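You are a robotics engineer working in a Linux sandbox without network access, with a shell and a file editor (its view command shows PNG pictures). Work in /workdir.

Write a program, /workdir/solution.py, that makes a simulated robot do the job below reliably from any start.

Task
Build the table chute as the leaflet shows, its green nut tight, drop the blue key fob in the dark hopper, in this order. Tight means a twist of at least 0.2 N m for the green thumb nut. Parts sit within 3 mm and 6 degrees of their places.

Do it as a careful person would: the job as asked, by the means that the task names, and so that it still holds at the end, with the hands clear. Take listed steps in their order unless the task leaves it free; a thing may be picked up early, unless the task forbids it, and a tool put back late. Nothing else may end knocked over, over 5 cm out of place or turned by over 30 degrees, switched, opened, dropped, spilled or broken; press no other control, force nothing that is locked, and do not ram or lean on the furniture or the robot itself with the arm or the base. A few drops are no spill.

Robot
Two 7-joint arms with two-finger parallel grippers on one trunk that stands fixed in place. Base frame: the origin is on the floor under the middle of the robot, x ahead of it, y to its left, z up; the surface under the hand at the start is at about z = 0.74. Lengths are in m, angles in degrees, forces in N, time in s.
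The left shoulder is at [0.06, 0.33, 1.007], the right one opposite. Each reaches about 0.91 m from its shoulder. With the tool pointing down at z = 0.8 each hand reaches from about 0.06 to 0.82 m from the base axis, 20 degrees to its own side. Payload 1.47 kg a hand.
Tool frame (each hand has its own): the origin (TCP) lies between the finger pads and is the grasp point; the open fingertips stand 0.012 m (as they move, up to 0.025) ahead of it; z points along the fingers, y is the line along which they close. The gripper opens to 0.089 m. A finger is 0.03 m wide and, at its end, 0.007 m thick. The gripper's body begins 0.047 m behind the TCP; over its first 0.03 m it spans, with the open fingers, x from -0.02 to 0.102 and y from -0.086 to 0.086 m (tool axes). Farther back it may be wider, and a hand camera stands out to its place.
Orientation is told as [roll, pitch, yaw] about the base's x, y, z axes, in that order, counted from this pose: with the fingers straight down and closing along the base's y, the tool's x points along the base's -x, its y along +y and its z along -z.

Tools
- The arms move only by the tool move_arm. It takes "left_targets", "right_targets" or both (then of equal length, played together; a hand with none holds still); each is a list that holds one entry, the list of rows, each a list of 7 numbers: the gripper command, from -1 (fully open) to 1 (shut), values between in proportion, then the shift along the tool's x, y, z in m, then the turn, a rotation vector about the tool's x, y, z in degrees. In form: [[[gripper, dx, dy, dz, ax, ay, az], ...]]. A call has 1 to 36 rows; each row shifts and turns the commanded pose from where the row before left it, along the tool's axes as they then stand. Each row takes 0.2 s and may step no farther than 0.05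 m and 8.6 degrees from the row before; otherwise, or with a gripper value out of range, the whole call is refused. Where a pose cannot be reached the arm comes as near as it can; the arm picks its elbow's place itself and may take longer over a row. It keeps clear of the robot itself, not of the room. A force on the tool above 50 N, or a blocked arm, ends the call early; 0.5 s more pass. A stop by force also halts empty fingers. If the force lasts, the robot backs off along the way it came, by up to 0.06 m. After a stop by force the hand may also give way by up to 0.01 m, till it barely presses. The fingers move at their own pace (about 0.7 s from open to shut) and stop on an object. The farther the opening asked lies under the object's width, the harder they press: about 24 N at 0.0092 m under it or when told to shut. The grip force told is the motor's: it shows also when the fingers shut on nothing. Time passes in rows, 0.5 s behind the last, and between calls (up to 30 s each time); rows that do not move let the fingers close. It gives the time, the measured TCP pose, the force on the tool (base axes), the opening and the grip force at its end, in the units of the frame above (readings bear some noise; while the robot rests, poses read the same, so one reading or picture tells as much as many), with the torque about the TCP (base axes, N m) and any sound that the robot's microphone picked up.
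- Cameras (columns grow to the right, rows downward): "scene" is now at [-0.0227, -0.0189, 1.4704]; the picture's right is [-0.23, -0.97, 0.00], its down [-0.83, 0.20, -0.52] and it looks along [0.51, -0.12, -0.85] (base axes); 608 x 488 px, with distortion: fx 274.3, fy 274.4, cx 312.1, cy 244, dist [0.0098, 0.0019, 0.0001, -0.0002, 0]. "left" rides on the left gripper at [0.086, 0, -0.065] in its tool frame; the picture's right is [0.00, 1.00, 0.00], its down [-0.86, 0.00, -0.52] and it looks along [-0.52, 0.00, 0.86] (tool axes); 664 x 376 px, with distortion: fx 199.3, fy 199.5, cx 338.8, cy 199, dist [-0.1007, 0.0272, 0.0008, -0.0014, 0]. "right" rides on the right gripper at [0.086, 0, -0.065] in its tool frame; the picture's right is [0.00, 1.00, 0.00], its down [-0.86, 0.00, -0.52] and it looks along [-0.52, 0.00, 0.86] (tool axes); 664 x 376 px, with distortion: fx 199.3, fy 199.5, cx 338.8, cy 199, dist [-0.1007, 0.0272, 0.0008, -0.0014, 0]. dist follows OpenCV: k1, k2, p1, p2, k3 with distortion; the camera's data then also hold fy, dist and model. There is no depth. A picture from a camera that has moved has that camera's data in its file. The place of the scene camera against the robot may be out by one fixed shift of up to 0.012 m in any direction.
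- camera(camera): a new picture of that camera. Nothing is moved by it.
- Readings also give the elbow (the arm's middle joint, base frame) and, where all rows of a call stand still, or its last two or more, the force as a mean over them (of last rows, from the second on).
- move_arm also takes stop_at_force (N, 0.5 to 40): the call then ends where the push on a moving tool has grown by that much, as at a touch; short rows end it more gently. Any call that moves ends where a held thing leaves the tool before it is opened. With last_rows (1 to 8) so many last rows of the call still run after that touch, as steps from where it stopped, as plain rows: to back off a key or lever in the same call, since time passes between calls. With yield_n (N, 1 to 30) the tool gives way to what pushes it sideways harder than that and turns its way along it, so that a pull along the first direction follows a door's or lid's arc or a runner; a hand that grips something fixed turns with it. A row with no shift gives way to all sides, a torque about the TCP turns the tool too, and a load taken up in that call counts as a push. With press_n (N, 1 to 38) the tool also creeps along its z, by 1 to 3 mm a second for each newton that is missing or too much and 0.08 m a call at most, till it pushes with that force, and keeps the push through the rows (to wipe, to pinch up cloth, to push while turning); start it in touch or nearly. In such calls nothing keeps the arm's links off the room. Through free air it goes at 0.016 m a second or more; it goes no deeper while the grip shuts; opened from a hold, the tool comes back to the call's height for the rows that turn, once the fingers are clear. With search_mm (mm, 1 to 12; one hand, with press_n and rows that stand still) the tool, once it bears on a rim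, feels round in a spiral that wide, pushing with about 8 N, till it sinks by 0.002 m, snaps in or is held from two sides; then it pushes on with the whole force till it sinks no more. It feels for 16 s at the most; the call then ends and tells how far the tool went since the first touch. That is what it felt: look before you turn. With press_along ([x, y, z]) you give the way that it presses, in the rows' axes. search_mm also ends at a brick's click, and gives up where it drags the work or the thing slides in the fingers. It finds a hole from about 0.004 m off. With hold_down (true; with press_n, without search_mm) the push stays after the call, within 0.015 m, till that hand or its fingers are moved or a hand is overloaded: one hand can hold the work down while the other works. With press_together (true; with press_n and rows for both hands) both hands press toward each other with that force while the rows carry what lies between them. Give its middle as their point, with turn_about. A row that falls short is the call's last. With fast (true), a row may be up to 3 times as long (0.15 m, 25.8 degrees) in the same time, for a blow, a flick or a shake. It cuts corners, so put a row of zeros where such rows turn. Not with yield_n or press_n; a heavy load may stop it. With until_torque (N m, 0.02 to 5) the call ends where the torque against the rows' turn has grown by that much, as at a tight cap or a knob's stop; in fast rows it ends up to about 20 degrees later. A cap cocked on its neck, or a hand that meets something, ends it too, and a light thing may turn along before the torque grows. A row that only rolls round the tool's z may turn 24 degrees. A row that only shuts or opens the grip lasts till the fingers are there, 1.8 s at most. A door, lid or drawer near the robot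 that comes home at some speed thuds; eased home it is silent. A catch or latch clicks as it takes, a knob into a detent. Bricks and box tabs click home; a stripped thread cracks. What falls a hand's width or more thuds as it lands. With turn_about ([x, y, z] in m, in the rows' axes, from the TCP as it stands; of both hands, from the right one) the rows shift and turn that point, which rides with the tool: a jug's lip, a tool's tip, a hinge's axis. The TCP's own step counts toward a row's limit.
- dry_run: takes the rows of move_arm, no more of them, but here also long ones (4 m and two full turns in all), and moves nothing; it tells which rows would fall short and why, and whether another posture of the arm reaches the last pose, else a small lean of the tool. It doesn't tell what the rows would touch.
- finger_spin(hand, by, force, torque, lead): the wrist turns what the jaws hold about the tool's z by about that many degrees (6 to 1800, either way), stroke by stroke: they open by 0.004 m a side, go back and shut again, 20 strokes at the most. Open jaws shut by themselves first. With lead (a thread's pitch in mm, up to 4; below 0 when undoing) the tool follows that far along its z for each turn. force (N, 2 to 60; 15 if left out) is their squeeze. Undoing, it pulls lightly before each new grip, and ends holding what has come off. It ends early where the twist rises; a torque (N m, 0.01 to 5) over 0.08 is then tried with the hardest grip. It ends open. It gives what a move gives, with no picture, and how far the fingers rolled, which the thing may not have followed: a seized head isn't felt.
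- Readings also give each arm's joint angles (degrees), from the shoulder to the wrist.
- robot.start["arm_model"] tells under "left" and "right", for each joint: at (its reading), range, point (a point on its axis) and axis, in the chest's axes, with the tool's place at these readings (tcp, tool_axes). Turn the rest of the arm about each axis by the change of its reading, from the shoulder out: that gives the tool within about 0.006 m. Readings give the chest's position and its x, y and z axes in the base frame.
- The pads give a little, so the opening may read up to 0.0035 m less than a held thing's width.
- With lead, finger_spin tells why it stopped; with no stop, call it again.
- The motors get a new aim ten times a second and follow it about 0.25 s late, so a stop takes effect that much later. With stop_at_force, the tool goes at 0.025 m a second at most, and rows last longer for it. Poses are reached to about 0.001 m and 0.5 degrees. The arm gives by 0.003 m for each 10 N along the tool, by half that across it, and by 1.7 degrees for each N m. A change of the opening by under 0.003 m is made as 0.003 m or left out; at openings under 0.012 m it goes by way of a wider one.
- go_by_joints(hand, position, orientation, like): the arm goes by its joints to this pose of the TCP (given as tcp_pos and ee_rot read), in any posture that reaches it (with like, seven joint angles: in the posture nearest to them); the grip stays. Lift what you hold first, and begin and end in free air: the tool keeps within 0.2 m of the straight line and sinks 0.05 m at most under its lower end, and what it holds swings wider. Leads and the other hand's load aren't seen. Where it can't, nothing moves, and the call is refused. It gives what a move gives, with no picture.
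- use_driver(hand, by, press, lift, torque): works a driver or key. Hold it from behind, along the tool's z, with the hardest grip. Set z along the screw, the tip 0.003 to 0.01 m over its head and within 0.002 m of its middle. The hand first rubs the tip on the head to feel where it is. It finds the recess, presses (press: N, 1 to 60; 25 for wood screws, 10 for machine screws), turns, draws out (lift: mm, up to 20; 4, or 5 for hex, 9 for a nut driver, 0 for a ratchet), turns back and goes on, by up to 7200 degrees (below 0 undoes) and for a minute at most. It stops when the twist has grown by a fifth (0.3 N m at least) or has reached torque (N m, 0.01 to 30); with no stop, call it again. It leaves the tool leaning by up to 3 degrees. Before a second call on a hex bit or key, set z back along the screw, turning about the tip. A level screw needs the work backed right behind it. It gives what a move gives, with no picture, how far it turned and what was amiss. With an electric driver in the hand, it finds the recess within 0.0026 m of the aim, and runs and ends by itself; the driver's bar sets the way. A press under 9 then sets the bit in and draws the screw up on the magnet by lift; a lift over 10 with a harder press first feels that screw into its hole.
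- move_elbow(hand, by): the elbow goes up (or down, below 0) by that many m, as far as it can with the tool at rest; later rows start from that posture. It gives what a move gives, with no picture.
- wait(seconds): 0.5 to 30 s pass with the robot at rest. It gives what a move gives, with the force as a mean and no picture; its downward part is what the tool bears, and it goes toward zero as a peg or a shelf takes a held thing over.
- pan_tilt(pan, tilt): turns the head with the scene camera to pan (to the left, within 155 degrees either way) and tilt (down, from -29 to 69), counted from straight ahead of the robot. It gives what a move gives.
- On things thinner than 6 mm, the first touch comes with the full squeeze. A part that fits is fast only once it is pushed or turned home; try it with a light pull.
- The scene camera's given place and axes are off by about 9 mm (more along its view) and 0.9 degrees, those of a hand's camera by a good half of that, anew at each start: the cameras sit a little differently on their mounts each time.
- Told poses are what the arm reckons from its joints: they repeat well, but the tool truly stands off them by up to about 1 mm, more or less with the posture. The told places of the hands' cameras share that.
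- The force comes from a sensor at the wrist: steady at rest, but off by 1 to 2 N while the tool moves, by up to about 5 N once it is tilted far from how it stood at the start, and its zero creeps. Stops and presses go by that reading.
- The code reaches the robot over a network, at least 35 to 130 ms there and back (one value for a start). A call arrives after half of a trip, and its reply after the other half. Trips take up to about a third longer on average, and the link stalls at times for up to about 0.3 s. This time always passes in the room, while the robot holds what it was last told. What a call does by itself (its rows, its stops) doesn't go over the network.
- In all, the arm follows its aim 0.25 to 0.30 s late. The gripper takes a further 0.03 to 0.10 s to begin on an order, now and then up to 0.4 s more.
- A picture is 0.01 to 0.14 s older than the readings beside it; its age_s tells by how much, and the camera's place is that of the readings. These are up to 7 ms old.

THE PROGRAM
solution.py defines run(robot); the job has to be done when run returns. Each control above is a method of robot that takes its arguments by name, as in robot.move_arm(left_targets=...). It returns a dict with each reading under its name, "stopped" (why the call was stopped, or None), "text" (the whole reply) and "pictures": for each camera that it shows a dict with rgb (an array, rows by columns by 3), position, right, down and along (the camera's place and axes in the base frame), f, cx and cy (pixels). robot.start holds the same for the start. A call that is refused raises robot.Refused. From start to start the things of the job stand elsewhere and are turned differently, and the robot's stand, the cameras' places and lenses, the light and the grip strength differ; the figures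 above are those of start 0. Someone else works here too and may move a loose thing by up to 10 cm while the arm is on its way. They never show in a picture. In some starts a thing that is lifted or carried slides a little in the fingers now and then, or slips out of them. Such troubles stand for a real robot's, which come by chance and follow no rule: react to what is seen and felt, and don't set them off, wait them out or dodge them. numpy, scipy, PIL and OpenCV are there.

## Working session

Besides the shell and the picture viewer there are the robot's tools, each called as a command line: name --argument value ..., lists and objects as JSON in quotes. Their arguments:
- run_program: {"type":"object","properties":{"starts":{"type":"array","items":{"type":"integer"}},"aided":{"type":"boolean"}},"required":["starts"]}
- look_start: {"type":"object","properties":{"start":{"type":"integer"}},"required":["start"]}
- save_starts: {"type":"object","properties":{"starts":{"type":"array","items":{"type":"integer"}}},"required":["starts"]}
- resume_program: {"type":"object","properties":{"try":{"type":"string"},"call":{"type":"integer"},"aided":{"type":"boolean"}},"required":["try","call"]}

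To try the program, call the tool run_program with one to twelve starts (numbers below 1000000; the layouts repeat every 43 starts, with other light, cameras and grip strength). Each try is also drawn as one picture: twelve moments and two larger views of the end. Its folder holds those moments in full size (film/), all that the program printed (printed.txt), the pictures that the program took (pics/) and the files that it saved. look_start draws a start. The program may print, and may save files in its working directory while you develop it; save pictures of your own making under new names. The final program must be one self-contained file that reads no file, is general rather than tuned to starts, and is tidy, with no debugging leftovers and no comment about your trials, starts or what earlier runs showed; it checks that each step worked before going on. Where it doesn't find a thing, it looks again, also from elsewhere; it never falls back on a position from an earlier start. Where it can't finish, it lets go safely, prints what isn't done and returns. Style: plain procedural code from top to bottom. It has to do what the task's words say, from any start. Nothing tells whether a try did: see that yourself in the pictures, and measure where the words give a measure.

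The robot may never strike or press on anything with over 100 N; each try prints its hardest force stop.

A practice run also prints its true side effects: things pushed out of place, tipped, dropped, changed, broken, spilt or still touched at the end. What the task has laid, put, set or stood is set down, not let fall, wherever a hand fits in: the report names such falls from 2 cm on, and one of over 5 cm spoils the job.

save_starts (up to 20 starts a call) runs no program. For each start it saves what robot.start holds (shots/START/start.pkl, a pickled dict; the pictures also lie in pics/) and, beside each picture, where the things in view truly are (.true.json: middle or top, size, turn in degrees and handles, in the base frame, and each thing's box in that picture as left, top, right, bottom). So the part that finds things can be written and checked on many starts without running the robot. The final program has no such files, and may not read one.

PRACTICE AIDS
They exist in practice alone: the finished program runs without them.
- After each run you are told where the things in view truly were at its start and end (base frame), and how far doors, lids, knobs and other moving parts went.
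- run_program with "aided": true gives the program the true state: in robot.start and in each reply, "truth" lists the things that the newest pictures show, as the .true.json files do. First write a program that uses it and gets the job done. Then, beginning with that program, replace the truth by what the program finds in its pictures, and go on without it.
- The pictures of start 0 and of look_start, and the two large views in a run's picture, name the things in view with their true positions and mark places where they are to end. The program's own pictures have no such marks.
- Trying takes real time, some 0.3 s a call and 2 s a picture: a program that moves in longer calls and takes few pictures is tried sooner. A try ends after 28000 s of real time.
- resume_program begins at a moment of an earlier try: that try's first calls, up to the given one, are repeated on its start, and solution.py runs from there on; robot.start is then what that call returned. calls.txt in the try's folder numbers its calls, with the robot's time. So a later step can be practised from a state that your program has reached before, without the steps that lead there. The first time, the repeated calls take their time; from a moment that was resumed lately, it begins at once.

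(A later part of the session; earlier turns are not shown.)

```bash
cd /workdir && wc -l src/*.py && cat src/a_head.py src/b_solid.py src/c_arm.py
```

```text
    75 src/a_head.py
   115 src/b_solid.py
    92 src/c_arm.py
   182 src/d_models.py
   230 src/e_vision.py
    94 src/f_motion.py
   308 src/g_find.py
   471 src/h_plan.py
   153 src/i_route.py
   417 src/j_work.py
  2137 total
"""Builds the table chute from its leaflet, tightens its nut and drops the key fob in its hopper.

Every thing is a small solid model. The hand cameras fit these models to the edges in their
pictures, a planner picks grips that the arms reach without touching anything else, and each
part is felt home and then looked at before the next one is fetched.
"""
import cv2
import numpy as np
from scipy.optimize import linprog
from scipy.spatial import ConvexHull
from scipy.spatial.transform import Rotation

MM = 0.001
UP = np.array([0.0, 0.0, 1.0])
FINGERS_DOWN = np.diag([-1.0, 1.0, -1.0])
HANDS = ("left", "right")


# ---------------------------------------------------------------- poses (4 x 4 matrices)

def pose_of(place=(0, 0, 0), axes=None):
    pose = np.eye(4)
    pose[:3, 3] = place
    if axes is not None:
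        pose[:3, :3] = axes
    return pose


def shift(x=0.0, y=0.0, z=0.0):
    return pose_of((x, y, z))


def turn(axis, degrees):
    c, s = np.cos(np.radians(degrees)), np.sin(np.radians(degrees))
    i, j = {"x": (1, 2), "y": (2, 0), "z": (0, 1)}[axis]
    pose = np.eye(4)
    pose[i, i], pose[i, j], pose[j, i], pose[j, j] = c, -s, s, c
    return pose


def inverse(pose):
    return pose_of(-pose[:3, :3].T @ pose[:3, 3], pose[:3, :3].T)


def carry(pose, points):
    return points @ pose[:3, :3].T + pose[:3, 3]


def raised(pose, height):
    return shift(z=height) @ pose


def from_step(step):
    """The pose for a shift (m) followed by a rotation vector (rad)."""
    return pose_of(step[:3], cv2.Rodrigues(np.array(step[3:6], float))[0])


def to_step(pose):
    return np.r_[pose[:3, 3], Rotation.from_matrix(pose[:3, :3]).as_rotvec()]


def apart(a, b):
    """Distance (m) and angle (degrees) between two poses."""
    step = to_step(inverse(a) @ b)
    return np.linalg.norm(step[:3]), np.degrees(np.linalg.norm(step[3:]))


def heading(pose):
    return np.degrees(np.arctan2(pose[1, 0], pose[0, 0]))


def unit(vectors):
    return vectors / np.maximum(np.linalg.norm(vectors, axis=-1, keepdims=True), 1e-12)


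# ---------------------------------------------------------------- solids: unions of convex pieces

def box(x0, x1, y0, y1, z0, z1):
    return np.array([(x, y, z) for x in (x0, x1) for y in (y0, y1) for z in (z0, z1)], float)


def upright(outline, z0, z1):
    return np.array([(x, y, z) for z in (z0, z1) for x, y in outline], float)


def sideways(profile, y0, y1):
    return np.array([(x, y, z) for y in (y0, y1) for x, z in profile], float)


def circle(radius, count, x=0.0, y=0.0):
    angles = np.arange(count) * 2 * np.pi / count
    return np.c_[x + radius * np.cos(angles), y + radius * np.sin(angles)]


def cut_corners(x0, x1, y0, y1, cut):
    return [(x0 + cut, y0), (x1 - cut, y0), (x1, y0 + cut), (x1, y1 - cut),
            (x1 - cut, y1), (x0 + cut, y1), (x0, y1 - cut), (x0, y0 + cut)]


def walls(x, y, levels):
    """Four walls round (x, y). A level is (z, inner half x, inner half y, outer half x, outer half y)."""
    corners = [(1, 1), (-1, 1), (-1, -1), (1, -1), (1, 1)]
    return [np.array([(x + sx * level[k], y + sy * level[k + 1], level[0])
                      for sx, sy in corners[side:side + 2] for level in levels for k in (1, 3)])
            for side in range(4)]


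def convex_piece(corners):
    """The planes of a convex piece, and its edges as (corner, corner, plane, plane)."""
    hull = ConvexHull(corners)
    planes, face_of = [], []
    for plane in hull.equations:
        same = [k for k, known in enumerate(planes) if plane[:3] @ known[:3] > 0.99995]
        if not same:
            planes.append(plane)
        face_of.append(same[0] if same else len(planes) - 1)
    edges = []
    for k, triangle in enumerate(hull.simplices):
        for corner, other in enumerate(hull.neighbors[k]):
            if other > k and face_of[other] != face_of[k]:
                edges.append((*np.delete(triangle, corner), face_of[k], face_of[other]))
    return np.array(planes), edges


def depth_in(model, points):
    """How far each point lies outside the solid (below 0: inside)."""
    heights = points @ model["planes"][:, :3].T + model["planes"][:, 3]
    return np.maximum.reduceat(heights, model["first"], axis=1).min(axis=1)


def solid(pieces, spacing=2.0, marks=()):
    """A model from convex pieces (mm), with sample points along the edges that show.

    Marks are further lines on its faces, each as (one end, other end, the face's normal).
    """
    pieces = [piece * MM for piece in pieces]
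    hulls = [convex_piece(piece) for piece in pieces]
    corners = np.vstack(pieces)
    middle = (corners.min(axis=0) + corners.max(axis=0)) / 2
    model = {"corners": corners, "middle": middle, "half": corners.max(axis=0) - middle,
             "radius": np.linalg.norm(corners - middle, axis=1).max(),
             "cuts": np.cumsum([len(piece) for piece in pieces[:-1]]),
             "planes": np.vstack([planes for planes, _ in hulls]),
             "first": np.cumsum([0] + [len(planes) for planes, _ in hulls[:-1]])}
    lines = [(piece[a], piece[b], planes[left, :3], planes[right, :3], 0)
             for piece, (planes, edges) in zip(pieces, hulls) for a, b, left, right in edges]
    lines += [(np.array(a) * MM, np.array(b) * MM, normal, normal, 1) for a, b, normal in marks]
    rows = []
    for a, b, left, right, is_mark in lines:
        count = int(round(np.linalg.norm(b - a) / (spacing * MM)))
        rows += [np.r_[a + (k + 0.5) / count * (b - a), unit(b - a), left, right, is_mark] for k in range(count)]
    points, along, left, right, is_mark = np.split(np.array(rows), [3, 6, 9, 12], axis=1)
    is_mark = is_mark[:, 0] > 0
    shows, seam = np.zeros((2, len(points)), bool)
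    for face, other in ((left, right), (right, left)):
        inward = 0.3 * MM * unit(face * np.sum(face * other, axis=1, keepdims=True) - other)
        above = 0.05 * MM * face
        bare = depth_in(model, points + inward + above) > 0
        flush = (depth_in(model, points - inward + above) > 0) & (depth_in(model, points - inward - above) < 0)
        shows |= bare
        seam |= bare & flush
    keep = np.flatnonzero(shows & ~seam | is_mark)
    keep = keep[np.sort(np.unique(np.round(points[keep] / (0.2 * MM)), axis=0, return_index=True)[1])]
    model.update(points=points[keep], along=along[keep], left=left[keep], right=right[keep],
                 sharp=(is_mark | (np.sum(left * right, axis=1) < 0.85))[keep])
    return model


def hidden_by(model, eye, points):
    """Which points the solid hides from the eye; both are given in the solid's frame."""
    start = model["planes"][:, :3] @ eye + model["planes"][:, 3] + 0.1 * MM
    slope = (points - eye) @ model["planes"][:, :3].T
    slope[np.abs(slope) < 1e-12] = 1e-12
    reach = -start / slope
    enter = np.maximum.reduceat(np.where(slope < 0, reach, 0.0), model["first"], axis=1)
    leave = np.minimum.reduceat(np.where(slope > 0, reach, 1.0), model["first"], axis=1)
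    return (enter < leave).any(axis=1)


def edges_seen(model, eye):
    """The edge samples that an eye in the solid's frame sees, and which of them are outlines."""
    sight = unit(eye - model["points"])
    left, right = np.sum(sight * model["left"], axis=1), np.sum(sight * model["right"], axis=1)
    outline = left * right < 0
    crease = (np.minimum(left, right) > 0.12) & model["sharp"]
    index = np.flatnonzero(outline | crease)
    index = index[~hidden_by(model, eye, model["points"][index])]
    return index, outline[index]


# ---------------------------------------------------------------- the arms' geometry

def spins(axis, angles):
    """Rotation matrices about y or z for an array of angles (rad)."""
    c, s = np.cos(angles), np.sin(angles)
    out = np.zeros(np.shape(angles) + (3, 3))
    i, j, k = (2, 0, 1) if axis == "y" else (0, 1, 2)
    out[..., i, i], out[..., i, j], out[..., j, i], out[..., j, j], out[..., k, k] = c, -s, s, c, 1.0
    return out


def arm_geometry(start, hand):
    """The arm's joints and tool at zero joint angles, counted from its shoulder."""
    told = start["arm_model"][hand]
    moved, points, axes = np.eye(4), [], []
    for angle, point, axis in zip(told["at"], np.array(told["point"]), unit(np.array(told["axis"]))):
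        points.append(carry(moved, point))
        axes.append(moved[:3, :3] @ axis)
        moved = moved @ shift(*point) @ from_step(np.r_[0, 0, 0, -np.radians(angle) * axis]) @ shift(*-point)
    in_plane = np.array([1.0, 0.0, 1.0])
    return {"shoulder": points[0] + start["chest position"], "signs": np.sign(np.sum(axes, axis=1)),
            "elbow": (points[3] - points[0]) * in_plane, "forearm": (points[5] - points[3]) * in_plane,
            "reach": (carry(moved, np.array(told["tcp"])) - points[5]) * in_plane,
            "tool": np.round(moved[:3, :3] @ np.array(told["tool_axes"]).T), "range": np.array(told["range"])}


def arm_poses(arm, joints):
    """Tool poses, elbows and wrists for rows of joint angles."""
    a = np.radians(np.atleast_2d(joints)) * arm["signs"]
    upper = spins("z", a[:, 0]) @ spins("y", a[:, 1]) @ spins("z", a[:, 2])
    fore = upper @ spins("y", a[:, 3])
    palm = fore @ spins("z", a[:, 4]) @ spins("y", a[:, 5])
    elbows = arm["shoulder"] + upper @ arm["elbow"]
    wrists = elbows + fore @ arm["forearm"]
    tools = np.tile(np.eye(4), (len(a), 1, 1))
    tools[:, :3, :3] = palm @ spins("z", a[:, 6]) @ arm["tool"]
    tools[:, :3, 3] = wrists + palm @ arm["reach"]
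    return tools, elbows, wrists


def all_postures(arm, tool):
    """Joint angles that reach the tool pose, solved in closed form for each angle of the last joint."""
    last = np.radians(np.arange(-170.0, 171.0, 2.0))
    palm = tool[:3, :3] @ arm["tool"].T @ spins("z", -last)
    wrist = tool[:3, 3] - palm @ arm["reach"] - arm["shoulder"]
    upper, fore = arm["elbow"], arm["forearm"]
    bend = (np.sum(wrist ** 2, axis=1) - upper @ upper - fore @ fore) / (2 * np.linalg.norm(upper) * np.linalg.norm(fore))
    fourth = np.arccos(np.clip(bend, -1, 1)) + np.arctan2(upper[0], upper[2]) - np.arctan2(fore[0], fore[2])
    in_fore = spins("y", -fourth) @ upper + fore
    in_palm = np.einsum("nji,nj->ni", palm, wrist)
    sine = -in_palm[:, 1] / in_fore[:, 0]
    ok = (np.abs(bend) < 0.985) & (np.abs(sine) < 1)
    last, palm, fourth, in_fore, in_palm, sine = last[ok], palm[ok], fourth[ok], in_fore[ok], in_palm[ok], sine[ok]
    found = []
    for fifth in (np.arcsin(sine), np.pi - np.arcsin(sine)):
        sixth = np.arctan2(in_fore[:, 0] * np.cos(fifth), in_fore[:, 2]) - np.arctan2(in_palm[:, 0], in_palm[:, 2])
        top = palm @ spins("y", -sixth) @ spins("z", -fifth) @ spins("y", -fourth)
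        for way in (1, -1):
            found.append(np.c_[np.arctan2(way * top[:, 1, 2], way * top[:, 0, 2]),
                               way * np.arccos(np.clip(top[:, 2, 2], -1, 1)),
                               np.arctan2(way * top[:, 2, 1], -way * top[:, 2, 0]), fourth, fifth, sixth, last])
    joints = (np.degrees(np.vstack(found)) * arm["signs"] + 180) % 360 - 180
    return joints[((joints > arm["range"][:, 0] + 5) & (joints < arm["range"][:, 1] - 5)).all(axis=1)]


def posture_costs(arm, joints):
    """Low for an arm with its elbow up, away from the trunk, the other shoulder, its stops and from full stretch."""
    tools, elbows, wrists = arm_poses(arm, joints)
    to_shoulder = np.linalg.norm(tools[0, :3] @ (0.06, 0, -0.1, 1) - arm["shoulder"] * (1, -1, 1))
    slack = np.minimum(joints - arm["range"][:, 0], arm["range"][:, 1] - joints)
    cost = np.sum(np.maximum(30 - slack, 0) ** 2, axis=1) / 250
    cost += (joints[:, 2] / 60) ** 2 + (joints[:, 4] / 50) ** 2 + (joints[:, 0] / 150) ** 2
    cost += (np.maximum(50 - joints[:, 3], 0) / 12) ** 2 + (np.maximum(10 - joints[:, 5], 0) / 15) ** 2
    cost += (np.maximum(1.12 - elbows[:, 2], 0) / 0.03) ** 2 + (np.maximum(0.9 - wrists[:, 2], 0) / 0.03) ** 2
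    cost += (np.maximum(0.22 - np.linalg.norm(elbows[:, :2], axis=1), 0) / 0.02) ** 2
    to_chest = np.linalg.norm(wrists - np.clip(wrists, (0.02, -0.33, 0), (0.02, 0.33, 1.0)), axis=1)
    cost += (np.maximum(0.17 - to_chest, 0) / 0.012) ** 2
    return cost + (max(0.27 - to_shoulder, 0) / 0.015) ** 2


def best_posture(arm, tool, near=None):
    """The easiest joint angles for a tool pose and their cost, or (None, inf)."""
    joints = all_postures(arm, tool)
    if not len(joints):
        return None, np.inf
    cost = posture_costs(arm, joints)
    if near is not None:
        cost = cost + np.sum(((joints - near) / 60) ** 2, axis=1)
    best = np.argmin(cost)
    return (joints[best], cost[best]) if cost[best] < 12 else (None, np.inf)
```

```bash
cd /workdir && cat src/d_models.py src/e_vision.py
```

```text
# ---------------------------------------------------------------- the kit and the hand (sizes in mm)

SOCKET_Y = {"short pillar": 95.0, "medium pillar": 162.0, "tall pillar": 229.0}
PILLAR_HEIGHT = {"short pillar": 66.0, "medium pillar": 102.0, "tall pillar": 145.0}
PILLAR_UNDER = {"low section": "short pillar", "medium section": "medium pillar", "high section": "tall pillar"}
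PLATE_TOP, BOARD_TOP = 8.0, 6.0
MAST_X, MAST_Y, MAST_TOP, TENON_TOP, STUD_TOP = 81.7, 227.8, 222.0, 234.3, 244.4
SIGN_SLOT, GUARD_SLOT = (-47.8, 162.0), (0.0, -88.1)
HOPPER_HOLE, HOPPER_ARM, HOPPER_RIM = 81.7, 14.0, 44.0
NUT_HEIGHT = 13.0
RACKED = {"print board": {"fob": -74.8, "sign": 67.8}, "pillar board": {"tall pillar": -60.0, "medium pillar": 0.0}}


def pocket(x, y, inner, outer, z0, z1):
    return walls(x, y, [(z, *inner, *outer) for z in (z0, z1)])


def bar(x, y, z0, z1):
    """A 20 mm profile and the lips of its four grooves."""
    lips = [[(x + 9.9 * a - side * b, y + 9.9 * b + side * a, z) for z in (z0, z1)] + [(a, b, 0)]
            for a, b in ((1, 0), (0, 1), (-1, 0), (0, -1)) for side in (2.3, -2.3)]
    return [box(x - 9.9, x + 9.9, y - 9.9, y + 9.9, z0, z1)], lips


def plate_model():
    pieces, lips = bar(MAST_X, MAST_Y, PLATE_TOP, MAST_TOP)
    pieces += [upright(cut_corners(-79.8, 79.8, -98, 263.7, 3), 0, PLATE_TOP), box(79.8, 103.6, 200.7, 255.5, 0, PLATE_TOP),
               upright(cut_corners(MAST_X - 6.8, MAST_X + 6.8, MAST_Y - 6.8, MAST_Y + 6.8, 0.1), MAST_TOP, TENON_TOP),
               upright(circle(2.8, 8, MAST_X, MAST_Y), TENON_TOP, STUD_TOP)]
    for y in SOCKET_Y.values():
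        pieces += pocket(0, y, (10.6, 10.6), (13.4, 13.4), PLATE_TOP, 25)
    pieces += pocket(*SIGN_SLOT, (3, 30.7), (5.6, 33.3), PLATE_TOP, 17.5)
    pieces += pocket(*GUARD_SLOT, (20.6, 3.8), (23.2, 7), PLATE_TOP, 25)
    return solid(pieces, 4.0, lips)


def section_model(back, wall_top, floor):
    """A slide section; x runs downhill."""
    profile = [(back, 0), (32.4, 0)] + wall_top
    pieces = [sideways(profile, 25, 27.8), sideways(profile, -27.8, -25),
              sideways([(-32.4, 0), (32.4, 0), (32.4, 8), (-32.4, floor)], -25, 25)]
    if back < -32.4:
        pieces.append(box(back, -32.4, -25, 25, 0, wall_top[-1][1]))
    return solid(pieces, 2.5)


def hopper_model():
    near, far = HOPPER_HOLE - 7.5, HOPPER_HOLE + 7.5
    throat = (14.3, 24, 24, 27.7, 27.7)
    pieces = walls(0, 0, [(0, *throat[1:]), throat]) + walls(0, 0, [throat, (HOPPER_RIM, 37.8, 37.8, 41.4, 41.4)])
    pieces += [box(-16, 16, 27.7, near, 0, HOPPER_ARM), box(-16, 16, far, 97.6, 0, HOPPER_ARM),
               box(-16, -7.5, near, far, 0, HOPPER_ARM), box(7.5, 16, near, far, 0, HOPPER_ARM)]
    return solid(pieces, 2.5)


def guard_model():
    """The guard stands on its tab, and its head leans toward +y."""
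    levels = [(0, 20.1, 0), (35.3, 20.1, 0), (54.2, 29, 0), (84.4, 29, 13.7), (90.4, 23, 16.4)]
    rings = [[(side * half, y + skin, z) for side in (1, -1) for skin in (-2.8, 2.8)] for z, half, y in levels]
    return solid([np.array(sum(rings[a:b], []), float) for a, b in ((0, 2), (1, 3), (2, 5))])


def dish_body():
    inner, outer = circle(68, 16), circle(76, 16)
    return solid([upright(outer, 0, 3)] + [upright([inner[k - 1], inner[k], outer[k - 1], outer[k]], 3, 49.5)
                                           for k in range(16)], 6.0)


def kit_models():
    lip = upright(circle(67.7, 48), 49, 49)
    stations = (32.4, 16.2, 0, -16.2, -32.4)
    bow = [(10.4 + 22 * np.cos(a), 60.8 + 22 * np.sin(a)) for a in np.linspace(0, np.pi / 2, 6)]
    pillar_board = [upright(cut_corners(-90, 90, -29.7, 29.7, 3), 0, BOARD_TOP)]
    for x in (-60, 0, 60):
        pillar_board += pocket(x, 0, (11.6, 11.6), (14.2, 14.2), BOARD_TOP, 22.2)
    print_board = [upright(cut_corners(-109.7, 109.7, -36, 36, 3), 0, BOARD_TOP)]
    print_board += pocket(-74.8, 0, (23.7, 4.1), (26.3, 6.6), BOARD_TOP, 11.5)
    print_board += pocket(-5, 0, (21.3, 6), (24.2, 8.7), BOARD_TOP, 21.7)
    print_board += pocket(67.8, 0, (31.1, 4), (33.6, 6.2), BOARD_TOP, 14)
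    models = {
        "plate": plate_model(), "hopper": hopper_model(), "guard": guard_model(),
        "low section": section_model(-32.4, list(zip(stations, (36.4, 47.9, 57.1, 64, 68.2))), 40.3),
        "medium section": section_model(-32.4, list(zip(stations, (36.6, 49.9, 61, 69.6, 75.2))), 47.3),
        "high section": section_model(-35.6, bow + [(-35.6, 82.8)], 50.5),
        "nut": solid([upright(circle(13.6, 24), 0, NUT_HEIGHT)], 1.2),
        "sign": solid([box(-30, 30, -2.4, 2.4, 0, 34)]),
        "fob": solid([sideways(cut_corners(-22.3, 22.3, 0, 18.6, 2.5), -2.8, 2.8)], 1.2),
        "pillar board": solid(pillar_board, 3.0), "print board": solid(print_board, 3.0),
        "dish": solid([upright(circle(71.5, 48), 48.4, 49)], 4.8, [(lip[k], lip[k + 1], UP) for k in range(48)]),
        "leaflet": solid([sideways([(-96, 0), (96, 0), (49, 276)], -210, 210)], 6.0)}
    for name, height in PILLAR_HEIGHT.items():
        pieces, lips = bar(0, 0, 0, height)
        models[name] = solid(pieces, 2.5, lips)
    for board, pieces in (("pillar board", pillar_board), ("print board", print_board)):
        models["full " + board] = solid(pieces + [models[name]["corners"] / MM + (x, 0, BOARD_TOP)
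                                                  for name, x in RACKED[board].items()], 3.0)
    return models


def knuckle(width, lead=0):
    """Where a finger's main joint, or a point so many degrees on along its arc, stands at an opening (y, z in mm)."""
    angle = np.arcsin((width / 2 - 9) / 55) + np.radians(lead)
    return 35 + 55 * np.sin(angle), 55 * np.cos(angle) - 90.9


def fingertip(width):
    """How far the fingertips stand ahead of the TCP (mm)."""
    return knuckle(width)[1] + 61


def slab(outline, half):
    return np.array([(x, y, z) for x in (-half, half) for y, z in outline], float)


def hand_model(width, fingers_only=False):
    """The gripper with its camera and wrist at an opening (mm), in the tool frame."""
    key = (round(width), fingers_only)
    if key not in HAND_MODELS:
        (y, z), (outer_y, outer_z), pad = knuckle(key[0]), knuckle(key[0], 28), key[0] / 2
        finger = [box(-15.5, 15.5, pad, pad + 7, z + 18, z + 61), box(-8, 8, pad + 3, pad + 13.5, z + 14, z + 52),
                  slab([(pad + 3, z + 21), (pad + 13.5, z + 21), (y + 7, z + 2), (outer_y + 2, outer_z + 1), (42, -97)], 9),
                  slab([(y - 10, z + 19), (y - 22, z + 17), (14, -72), (27, -80), (y + 2, z)], 15.5)]
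        body = np.vstack([upright(cut_corners(-20, 28, -49, 49, 8), -47, -55),
                          upright(cut_corners(-28, 31, -53, 53, 12), -75, -90),
                          upright(cut_corners(-39, 39, -48, 48, 22), -135, -150)])
        rest = [body, box(-55, -25, -16, 16, -118, -80), box(-10, 10, -55, 55, -177, -135), upright(circle(44, 8), -150, -290),
                sideways([(30, -123), (36, -131), (100, -85), (94, -77)], -7, 7),
                sideways([(96, -61), (76, -73), (90, -98), (109, -86)], -16, 16)]
        HAND_MODELS[key] = solid(finger + [piece * (1, -1, 1) for piece in finger] + ([] if fingers_only else rest), 7.0)
    return HAND_MODELS[key]


def open_pads():
    """The outlines of the open fingers' pads that a hand's own camera sees against the room."""
    outline = [(-15.6, -30), (15.6, -30), (15.6, 9.1), (13.6, 11.1), (-13.6, 11.1), (-15.6, 9.1)]
    model = solid([sideways(outline, 45.1, 51.7), sideways(outline, -51.7, -45.1)], 0.8)
    x, _, z = model["points"].T / MM
    keep = z > np.where(x < 0, -17, 3)
    return {**model, **{key: model[key][keep] for key in ("points", "along", "left", "right")}, "sharp": z[keep] > np.inf}


def resting_on(name, down):
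    """The pose in which a thing touches level ground with this direction of its own pointing down."""
    pose = pose_of(axes=Rotation.align_vectors([-UP], [down])[0].as_matrix())
    return raised(pose, -carry(pose, MODELS[name]["corners"])[:, 2].min())


def turned_over(name):
    """The half turn about a thing's middle that swaps its top and its foot."""
    middle = MODELS[name]["middle"]
    return shift(*middle) @ turn("y", 180) @ shift(*-middle)


def stances_of(name):
    """The ways in which a thing can rest on level ground, its usual one first."""
    foot, sides = (0, 0, -1), [(1, 0, 0), (-1, 0, 0), (0, 1, 0), (0, -1, 0)]
    downs = {"guard": [(0, 0.984, -0.178), (0, -1, 0)], "sign": [foot, (0, 1, 0)], "fob": [foot, (0, 1, 0)],
             "hopper": [foot, (0, 0, 1), (0.95, 0, -0.3), (-0.95, 0, -0.3)],
             "nut": [foot, (1, 0, 0), (0, 0, 1)], **{pillar: [foot, (1, 0, 0)] for pillar in PILLAR_HEIGHT},
             **{section: [foot] + sides for section in PILLAR_UNDER}}.get(name, [])
    head_over_an_edge = shift(z=2.8 * MM) @ turn("x", -90)
    return ([resting_on(name, down) for down in downs] or [np.eye(4)]) + [head_over_an_edge] * (name == "guard")


def leanings_of(name):
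    """Tilts that come near to each way in which a thing can lean; a thing's symmetry spares some."""
    if name in PILLAR_HEIGHT or name == "nut":
        return [resting_on(name, (np.cos(angle), 0, -np.sin(angle))) for angle in np.radians(range(8, 81, 9))]
    heights, angles = np.linspace(-0.99, 0.99, 90), np.arange(90) * np.pi * (3 - 5 ** 0.5)
    downs = np.c_[np.sqrt(1 - heights ** 2)[:, None] * np.c_[np.cos(angles), np.sin(angles)], heights]
    return [resting_on(name, down) for down in downs if name not in ("sign", "fob") or down[1] > 0 > down[2]]


HAND_MODELS = {}
MODELS, OPEN_PADS = kit_models(), open_pads()
BODIES = {**MODELS, "dish": dish_body()}
STANCES = {name: stances_of(name) for name in MODELS}
PLACES = {}         # the pose of each thing that has been found, in the base frame
BUILT = []          # the parts that are home
MOUNTS = {}         # for each hand camera: its true pose in the frame that the robot tells for it


# ---------------------------------------------------------------- pictures

def make_view(hand, picture, tool, width):
    """A picture of a hand camera, with the hand's pose and opening (mm) when it was taken."""
    u, _, vt = np.linalg.svd(np.stack([picture["right"], picture["down"], picture["along"]], axis=1))
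    image = cv2.GaussianBlur(np.asarray(picture["rgb"], np.float32), (0, 0), 0.7)
    view = {"hand": hand, "image": image, "told": pose_of(picture["position"], u @ vt), "tool": tool, "width": width,
            "lens": (picture["f"], picture.get("fy", picture["f"]), picture["cx"], picture["cy"]),
            "dist": np.array(picture.get("dist", np.zeros(5)), float), "blur": None, "colour": None}
    view["clear"] = clear_of_hand(view)
    return view


def eye_of(view):
    return view["told"] @ MOUNTS[view["hand"]]


def project(view, points):
    """Pixels for points in the camera's frame; those behind it land far outside the picture."""
    fx, fy, cx, cy = view["lens"]
    k1, k2, p1, p2, _ = view["dist"]
    depth = np.maximum(points[..., 2], 1e-3)
    x, y = points[..., 0] / depth, points[..., 1] / depth
    r2 = np.minimum(x * x + y * y, 6.0)
    scale = 1 + k1 * r2 + k2 * r2 * r2
    return np.stack([fx * (x * scale + 2 * p1 * x * y + p2 * (r2 + 2 * x * x)) + cx,
                     fy * (y * scale + p1 * (r2 + 2 * y * y) + 2 * p2 * x * y) + cy], axis=-1)


def pixels_of(view, points):
    return project(view, carry(inverse(eye_of(view)), points))


def look_up(table, pixels):
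    """The values of a per-pixel table at these pixels; its border stands for all that lies outside."""
    column = np.clip(pixels[..., 0] + 0.5, 0, table.shape[1] - 1).astype(int)
    row = np.clip(pixels[..., 1] + 0.5, 0, table.shape[0] - 1).astype(int)
    return table[row, column]


def clear_of_hand(view):
    """1 where the picture shows neither its own rim nor its own hand, with room for an uncertain mount."""
    clear = np.zeros(view["image"].shape[:2], np.uint8)
    clear[5:-5, 5:-5] = 1
    hand = hand_model(view["width"])
    points = carry(inverse(eye_of(view)) @ view["tool"], hand["corners"])
    for piece in np.split(points, hand["cuts"])[:8]:
        outline = cv2.convexHull(project(view, piece[piece[:, 2] > 0.01]).astype(np.int32))
        cv2.fillConvexPoly(clear, outline, 0)
        cv2.polylines(clear, [outline], True, 0, 10)
    clear[int(view["lens"][3] + 0.62 * view["lens"][1]):] = 0
    return clear


def edge_field(view, blur):
    """The picture's edges as a field of (cos, sin) of twice their direction, strong ones counting about 1."""
    if view["blur"] != blur:
        dx, dy = (cv2.Sobel(view["image"], -1, *order, scale=1 / 8) for order in ((1, 0), (0, 1)))
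        field = np.dstack([np.mean(dx * dx - dy * dy, axis=2), np.mean(2 * dx * dy, axis=2)])
        power = np.linalg.norm(field, axis=2, keepdims=True)
        field /= np.sqrt(power) * (np.sqrt(power) + 8) + 8
        view.update(blur=blur, edges=cv2.GaussianBlur(field * view["clear"][..., None], (0, 0), blur))
    return view["edges"]


def colour_map(view, colour):
    """How much each pixel has the named colour (0 to 1), judged against the table's own colour."""
    if view["colour"] != colour:
        around = carry(PLACES["plate"], np.mgrid[-0.18:0.2:0.01, -0.4:0.65:0.01, 0:1].reshape(3, -1).T)
        pixels = pixels_of(view, around)
        samples = look_up(view["image"], pixels)[look_up(view["clear"], pixels) > 0]
        samples = samples if len(samples) > 50 else view["image"].reshape(-1, 3)
        light = samples.sum(axis=1)
        table = np.median(samples[light >= np.median(light)], axis=0)
        red, green, blue = np.moveaxis(np.log((view["image"] + 8) / (table + 8)), 2, 0)
        bright, tint = (red + green + blue) / 3, blue - red
        marks = {"dark": np.minimum((-0.85 - bright) / 0.25, np.minimum(tint - 0.04, 0.55 - tint) / 0.08),
                 "grey": np.minimum((bright + 1.1) / 0.2, np.minimum(tint - 0.14, 0.6 - tint) / 0.08),
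                 "orange": (red - green - 0.3) / 0.15,
                 "green": np.minimum(green - red - 0.35, green - blue + 0.1) / 0.15,
                 "blue": np.minimum(tint - 0.7, blue - green - 0.3) / 0.15}
        view.update(colour=colour, colouring=np.clip(marks[colour] + 0.5, 0, 1))
    return view["colouring"]


# ---------------------------------------------------------------- fitting models to edges

def visible_edges(view, model, pose, blockers=(), in_hand=False):
    """Edge samples in view: their indices, pixels, normals in the picture, and which are outlines."""
    eye = eye_of(view)
    to_camera = inverse(eye) @ pose
    index, outline = edges_seen(model, inverse(to_camera)[:3, 3])
    points = carry(to_camera, model["points"][index])
    pixels = project(view, points)
    if in_hand:
        height, width = view["clear"].shape
        keep = (np.abs(pixels - (width / 2, height / 2)) < (width / 2 - 5, height / 2 - 5)).all(axis=1)
    else:
        keep = look_up(view["clear"], pixels) > 0
    keep &= points[:, 2] > 0.02
    for other, other_pose in blockers:
        to_other = inverse(other_pose)
        lens, targets = carry(to_other, eye[:3, 3]), carry(to_other @ eye, points)
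        sight, offset = unit(targets - lens), other["middle"] - lens
        test = keep & (offset @ offset - (sight @ offset) ** 2 < other["radius"] ** 2)
        if test.any():
            keep[test] = ~hidden_by(other, lens, targets[test])
    index, points, pixels = index[keep], points[keep], pixels[keep]
    along = unit(project(view, points + 1e-4 * model["along"][index] @ to_camera[:3, :3].T) - pixels)
    return index, pixels, along[:, ::-1] * (-1, 1), outline[keep]


def find_edges(view, pixels, normals, outline, reach):
    """For each sample, how far along its normal the picture's edge lies, and a weight (0: none there).

    A sample looks no farther than half way to the model's next edge, and inner edges that lie too
    close to another to be told apart are left out; these get the weight -1.
    """
    along = normals[:, ::-1] * (1, -1)
    across = normals @ pixels.T - np.sum(normals * pixels, axis=1, keepdims=True)
    beside = along @ pixels.T - np.sum(along * pixels, axis=1, keepdims=True)
    parallel = (np.abs(beside) < 2) & (np.abs(normals @ normals.T) > 0.9)
    before = np.where(parallel & (across < -0.35), across, -99).max(axis=1)
    behind = np.where(parallel & (across > 0.35), across, 99).min(axis=1)
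    steps = np.arange(-reach - 1.5, reach + 1.6, 0.5)
    profile = 0
    for side in (-1, 0, 1):
        spots = ((pixels + side * along)[:, None] + steps[:, None] * normals[:, None]).astype(np.float32)
        profile = profile + cv2.remap(view["image"], spots[..., 0], spots[..., 1], cv2.INTER_CUBIC,
                                      borderMode=cv2.BORDER_REPLICATE) / 3
    slope = np.sqrt(np.mean((profile[:, 2:] - profile[:, :-2]) ** 2, axis=2))
    steps, here = steps[2:-2], slope[:, 1:-1]
    peak = (here >= slope[:, :-2]) & (here > slope[:, 2:]) & (here > 2.0)
    peak &= steps > np.where(outline & (before > -2.5), -99, before / 2)[:, None]
    peak &= steps < np.where(outline & (behind < 2.5), 99, behind / 2)[:, None]
    merit = np.where(peak, np.sqrt(here) * np.exp(-0.5 * (steps / (0.6 * reach)) ** 2), 0)
    rows, best = np.arange(len(pixels)), merit.argmax(axis=1)
    a, b, c = slope[rows, best], slope[rows, best + 1], slope[rows, best + 2]
    offsets = steps[best] + 0.25 * (a - c) / np.minimum(a - 2 * b + c, -1e-6)
    weights = np.where(merit.max(axis=1) > 0, b / (b + 8), 0)
    return np.where(weights > 0, offsets, 0), np.where(outline | (np.minimum(-before, behind) > 2.2), weights, -1)


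def edge_equations(view, model, pose, reach, blockers=(), in_hand=False):
    """Offsets (pixels), weights, and how the offsets answer to a step of the thing and of the camera."""
    index, pixels, normals, outline = visible_edges(view, model, pose, blockers, in_hand)
    if len(index) < 4:
        return np.zeros(0), np.zeros(0), np.zeros((0, 6)), np.zeros((0, 6))
    offsets, weights = find_edges(view, pixels, normals, outline, reach)
    eye = eye_of(view)
    points = carry(inverse(eye) @ pose, model["points"][index])
    pull = np.stack([np.sum((project(view, points + 1e-5 * axis) - pixels) * normals, axis=1) / 1e-5
                     for axis in np.eye(3)], axis=1)
    base_pull, lever = pull @ eye[:3, :3].T, (model["points"][index] - model["middle"]) @ pose[:3, :3].T
    keep = weights >= 0
    return (offsets[keep], weights[keep], np.c_[base_pull, np.cross(lever, base_pull)][keep],
            -np.c_[pull, np.cross(points, pull)][keep])


def nudged(model, pose, step):
    """The pose after a step in base axes, turning about the thing's middle."""
    middle = carry(pose, model["middle"])
    return shift(*middle) @ from_step(step) @ shift(*-middle) @ pose


def robust_step(offsets, weights, slopes, stiffness, drift, reach):
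    """The least-squares step that discounts stray edges; stiffness pulls the drift so far back to zero."""
    step = np.zeros(slopes.shape[1])
    for scale in (1.0, 0.5, 0.35, 0.35):
        trust = weights / (1 + ((offsets - slopes @ step) / (scale * reach)) ** 2) ** 2
        step = np.linalg.solve(slopes.T @ (slopes * trust[:, None]) + stiffness,
                               slopes.T @ (trust * offsets) - stiffness @ drift)
    return step


def stiffness_of(millimetres, degrees, axes=np.eye(3), lever=np.zeros(3)):
    """The prior of a fit, from the play along and about three axes at a point that far from the thing's middle."""
    frame = np.kron(np.eye(2), axes.T)
    frame[:3, 3:] = axes.T @ np.cross(np.eye(3), lever).T
    return frame.T @ np.diag(1 / np.r_[np.array(millimetres) * MM, np.radians(degrees)] ** 2) @ frame


STANDING = stiffness_of((20, 20, 0.01), (0.005, 0.005, 20))
ROUND = stiffness_of((20, 20, 0.01), (0.005, 0.005, 0.005))
LOOSE = stiffness_of((20, 20, 8), (8, 8, 20))


def blockers_for(*names):
    return [(MODELS[name], pose) for name, pose in PLACES.items() if name not in names and name != "dish"]


def fit(model, pose, views, stiffness, blockers=(), reaches=(4, 3, 2, 2), in_hand=False):
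    """The pose nearby that lays the model's edges on those in the views."""
    drift = np.zeros(6)
    for reach in reaches:
        parts = [edge_equations(view, model, pose, reach, blockers, in_hand) for view in views]
        offsets, weights, slopes = (np.concatenate([part[k] for part in parts]) for k in range(3))
        step = robust_step(offsets, weights, slopes, stiffness, drift, reach)
        pose, drift = nudged(model, pose, step), drift + step
    return pose


def support(model, pose, views, blockers=(), in_hand=False):
    """How well the views bear the pose out (0 to 1); few edge samples count for little."""
    parts = [edge_equations(view, model, pose, 2, blockers, in_hand) for view in views]
    offsets, weights = (np.concatenate([part[k] for part in parts]) for k in range(2))
    agreed = np.minimum(weights / 0.5, 1) * np.exp(-0.5 * (offsets / 0.8) ** 2)
    return agreed.sum() / max(len(agreed), 30 if in_hand else 80)


def sweep(model, poses, views, span, stride, blockers=(), blur=1.5, samples=110):
    """Slides each pose over a square of the table; gives (score, pose) of each one's best place, best first."""
    shifts = np.mgrid[-span:span + 1e-6:stride, -span:span + 1e-6:stride, 0:1].reshape(3, -1).T
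    found = []
    for pose in poses:
        total, count = np.zeros(len(shifts)), 20
        for view in views:
            index, _, normals, _ = visible_edges(view, model, pose, blockers)
            some = slice(None, None, len(index) // samples + 1)
            index, normals = index[some], normals[some]
            to_camera = inverse(eye_of(view))
            points = carry(to_camera @ pose, model["points"][index]) + (shifts @ to_camera[:3, :3].T)[:, None]
            field = look_up(edge_field(view, blur), project(view, points.astype(np.float32)))
            total += field[..., 0] @ (normals[:, 0] ** 2 - normals[:, 1] ** 2) + field[..., 1] @ (2 * normals.prod(axis=1))
            count += len(index)
        best = np.argmax(total)
        found.append((total[best] / count, shift(*shifts[best]) @ pose))
    return sorted(found, key=lambda entry: -entry[0])
```

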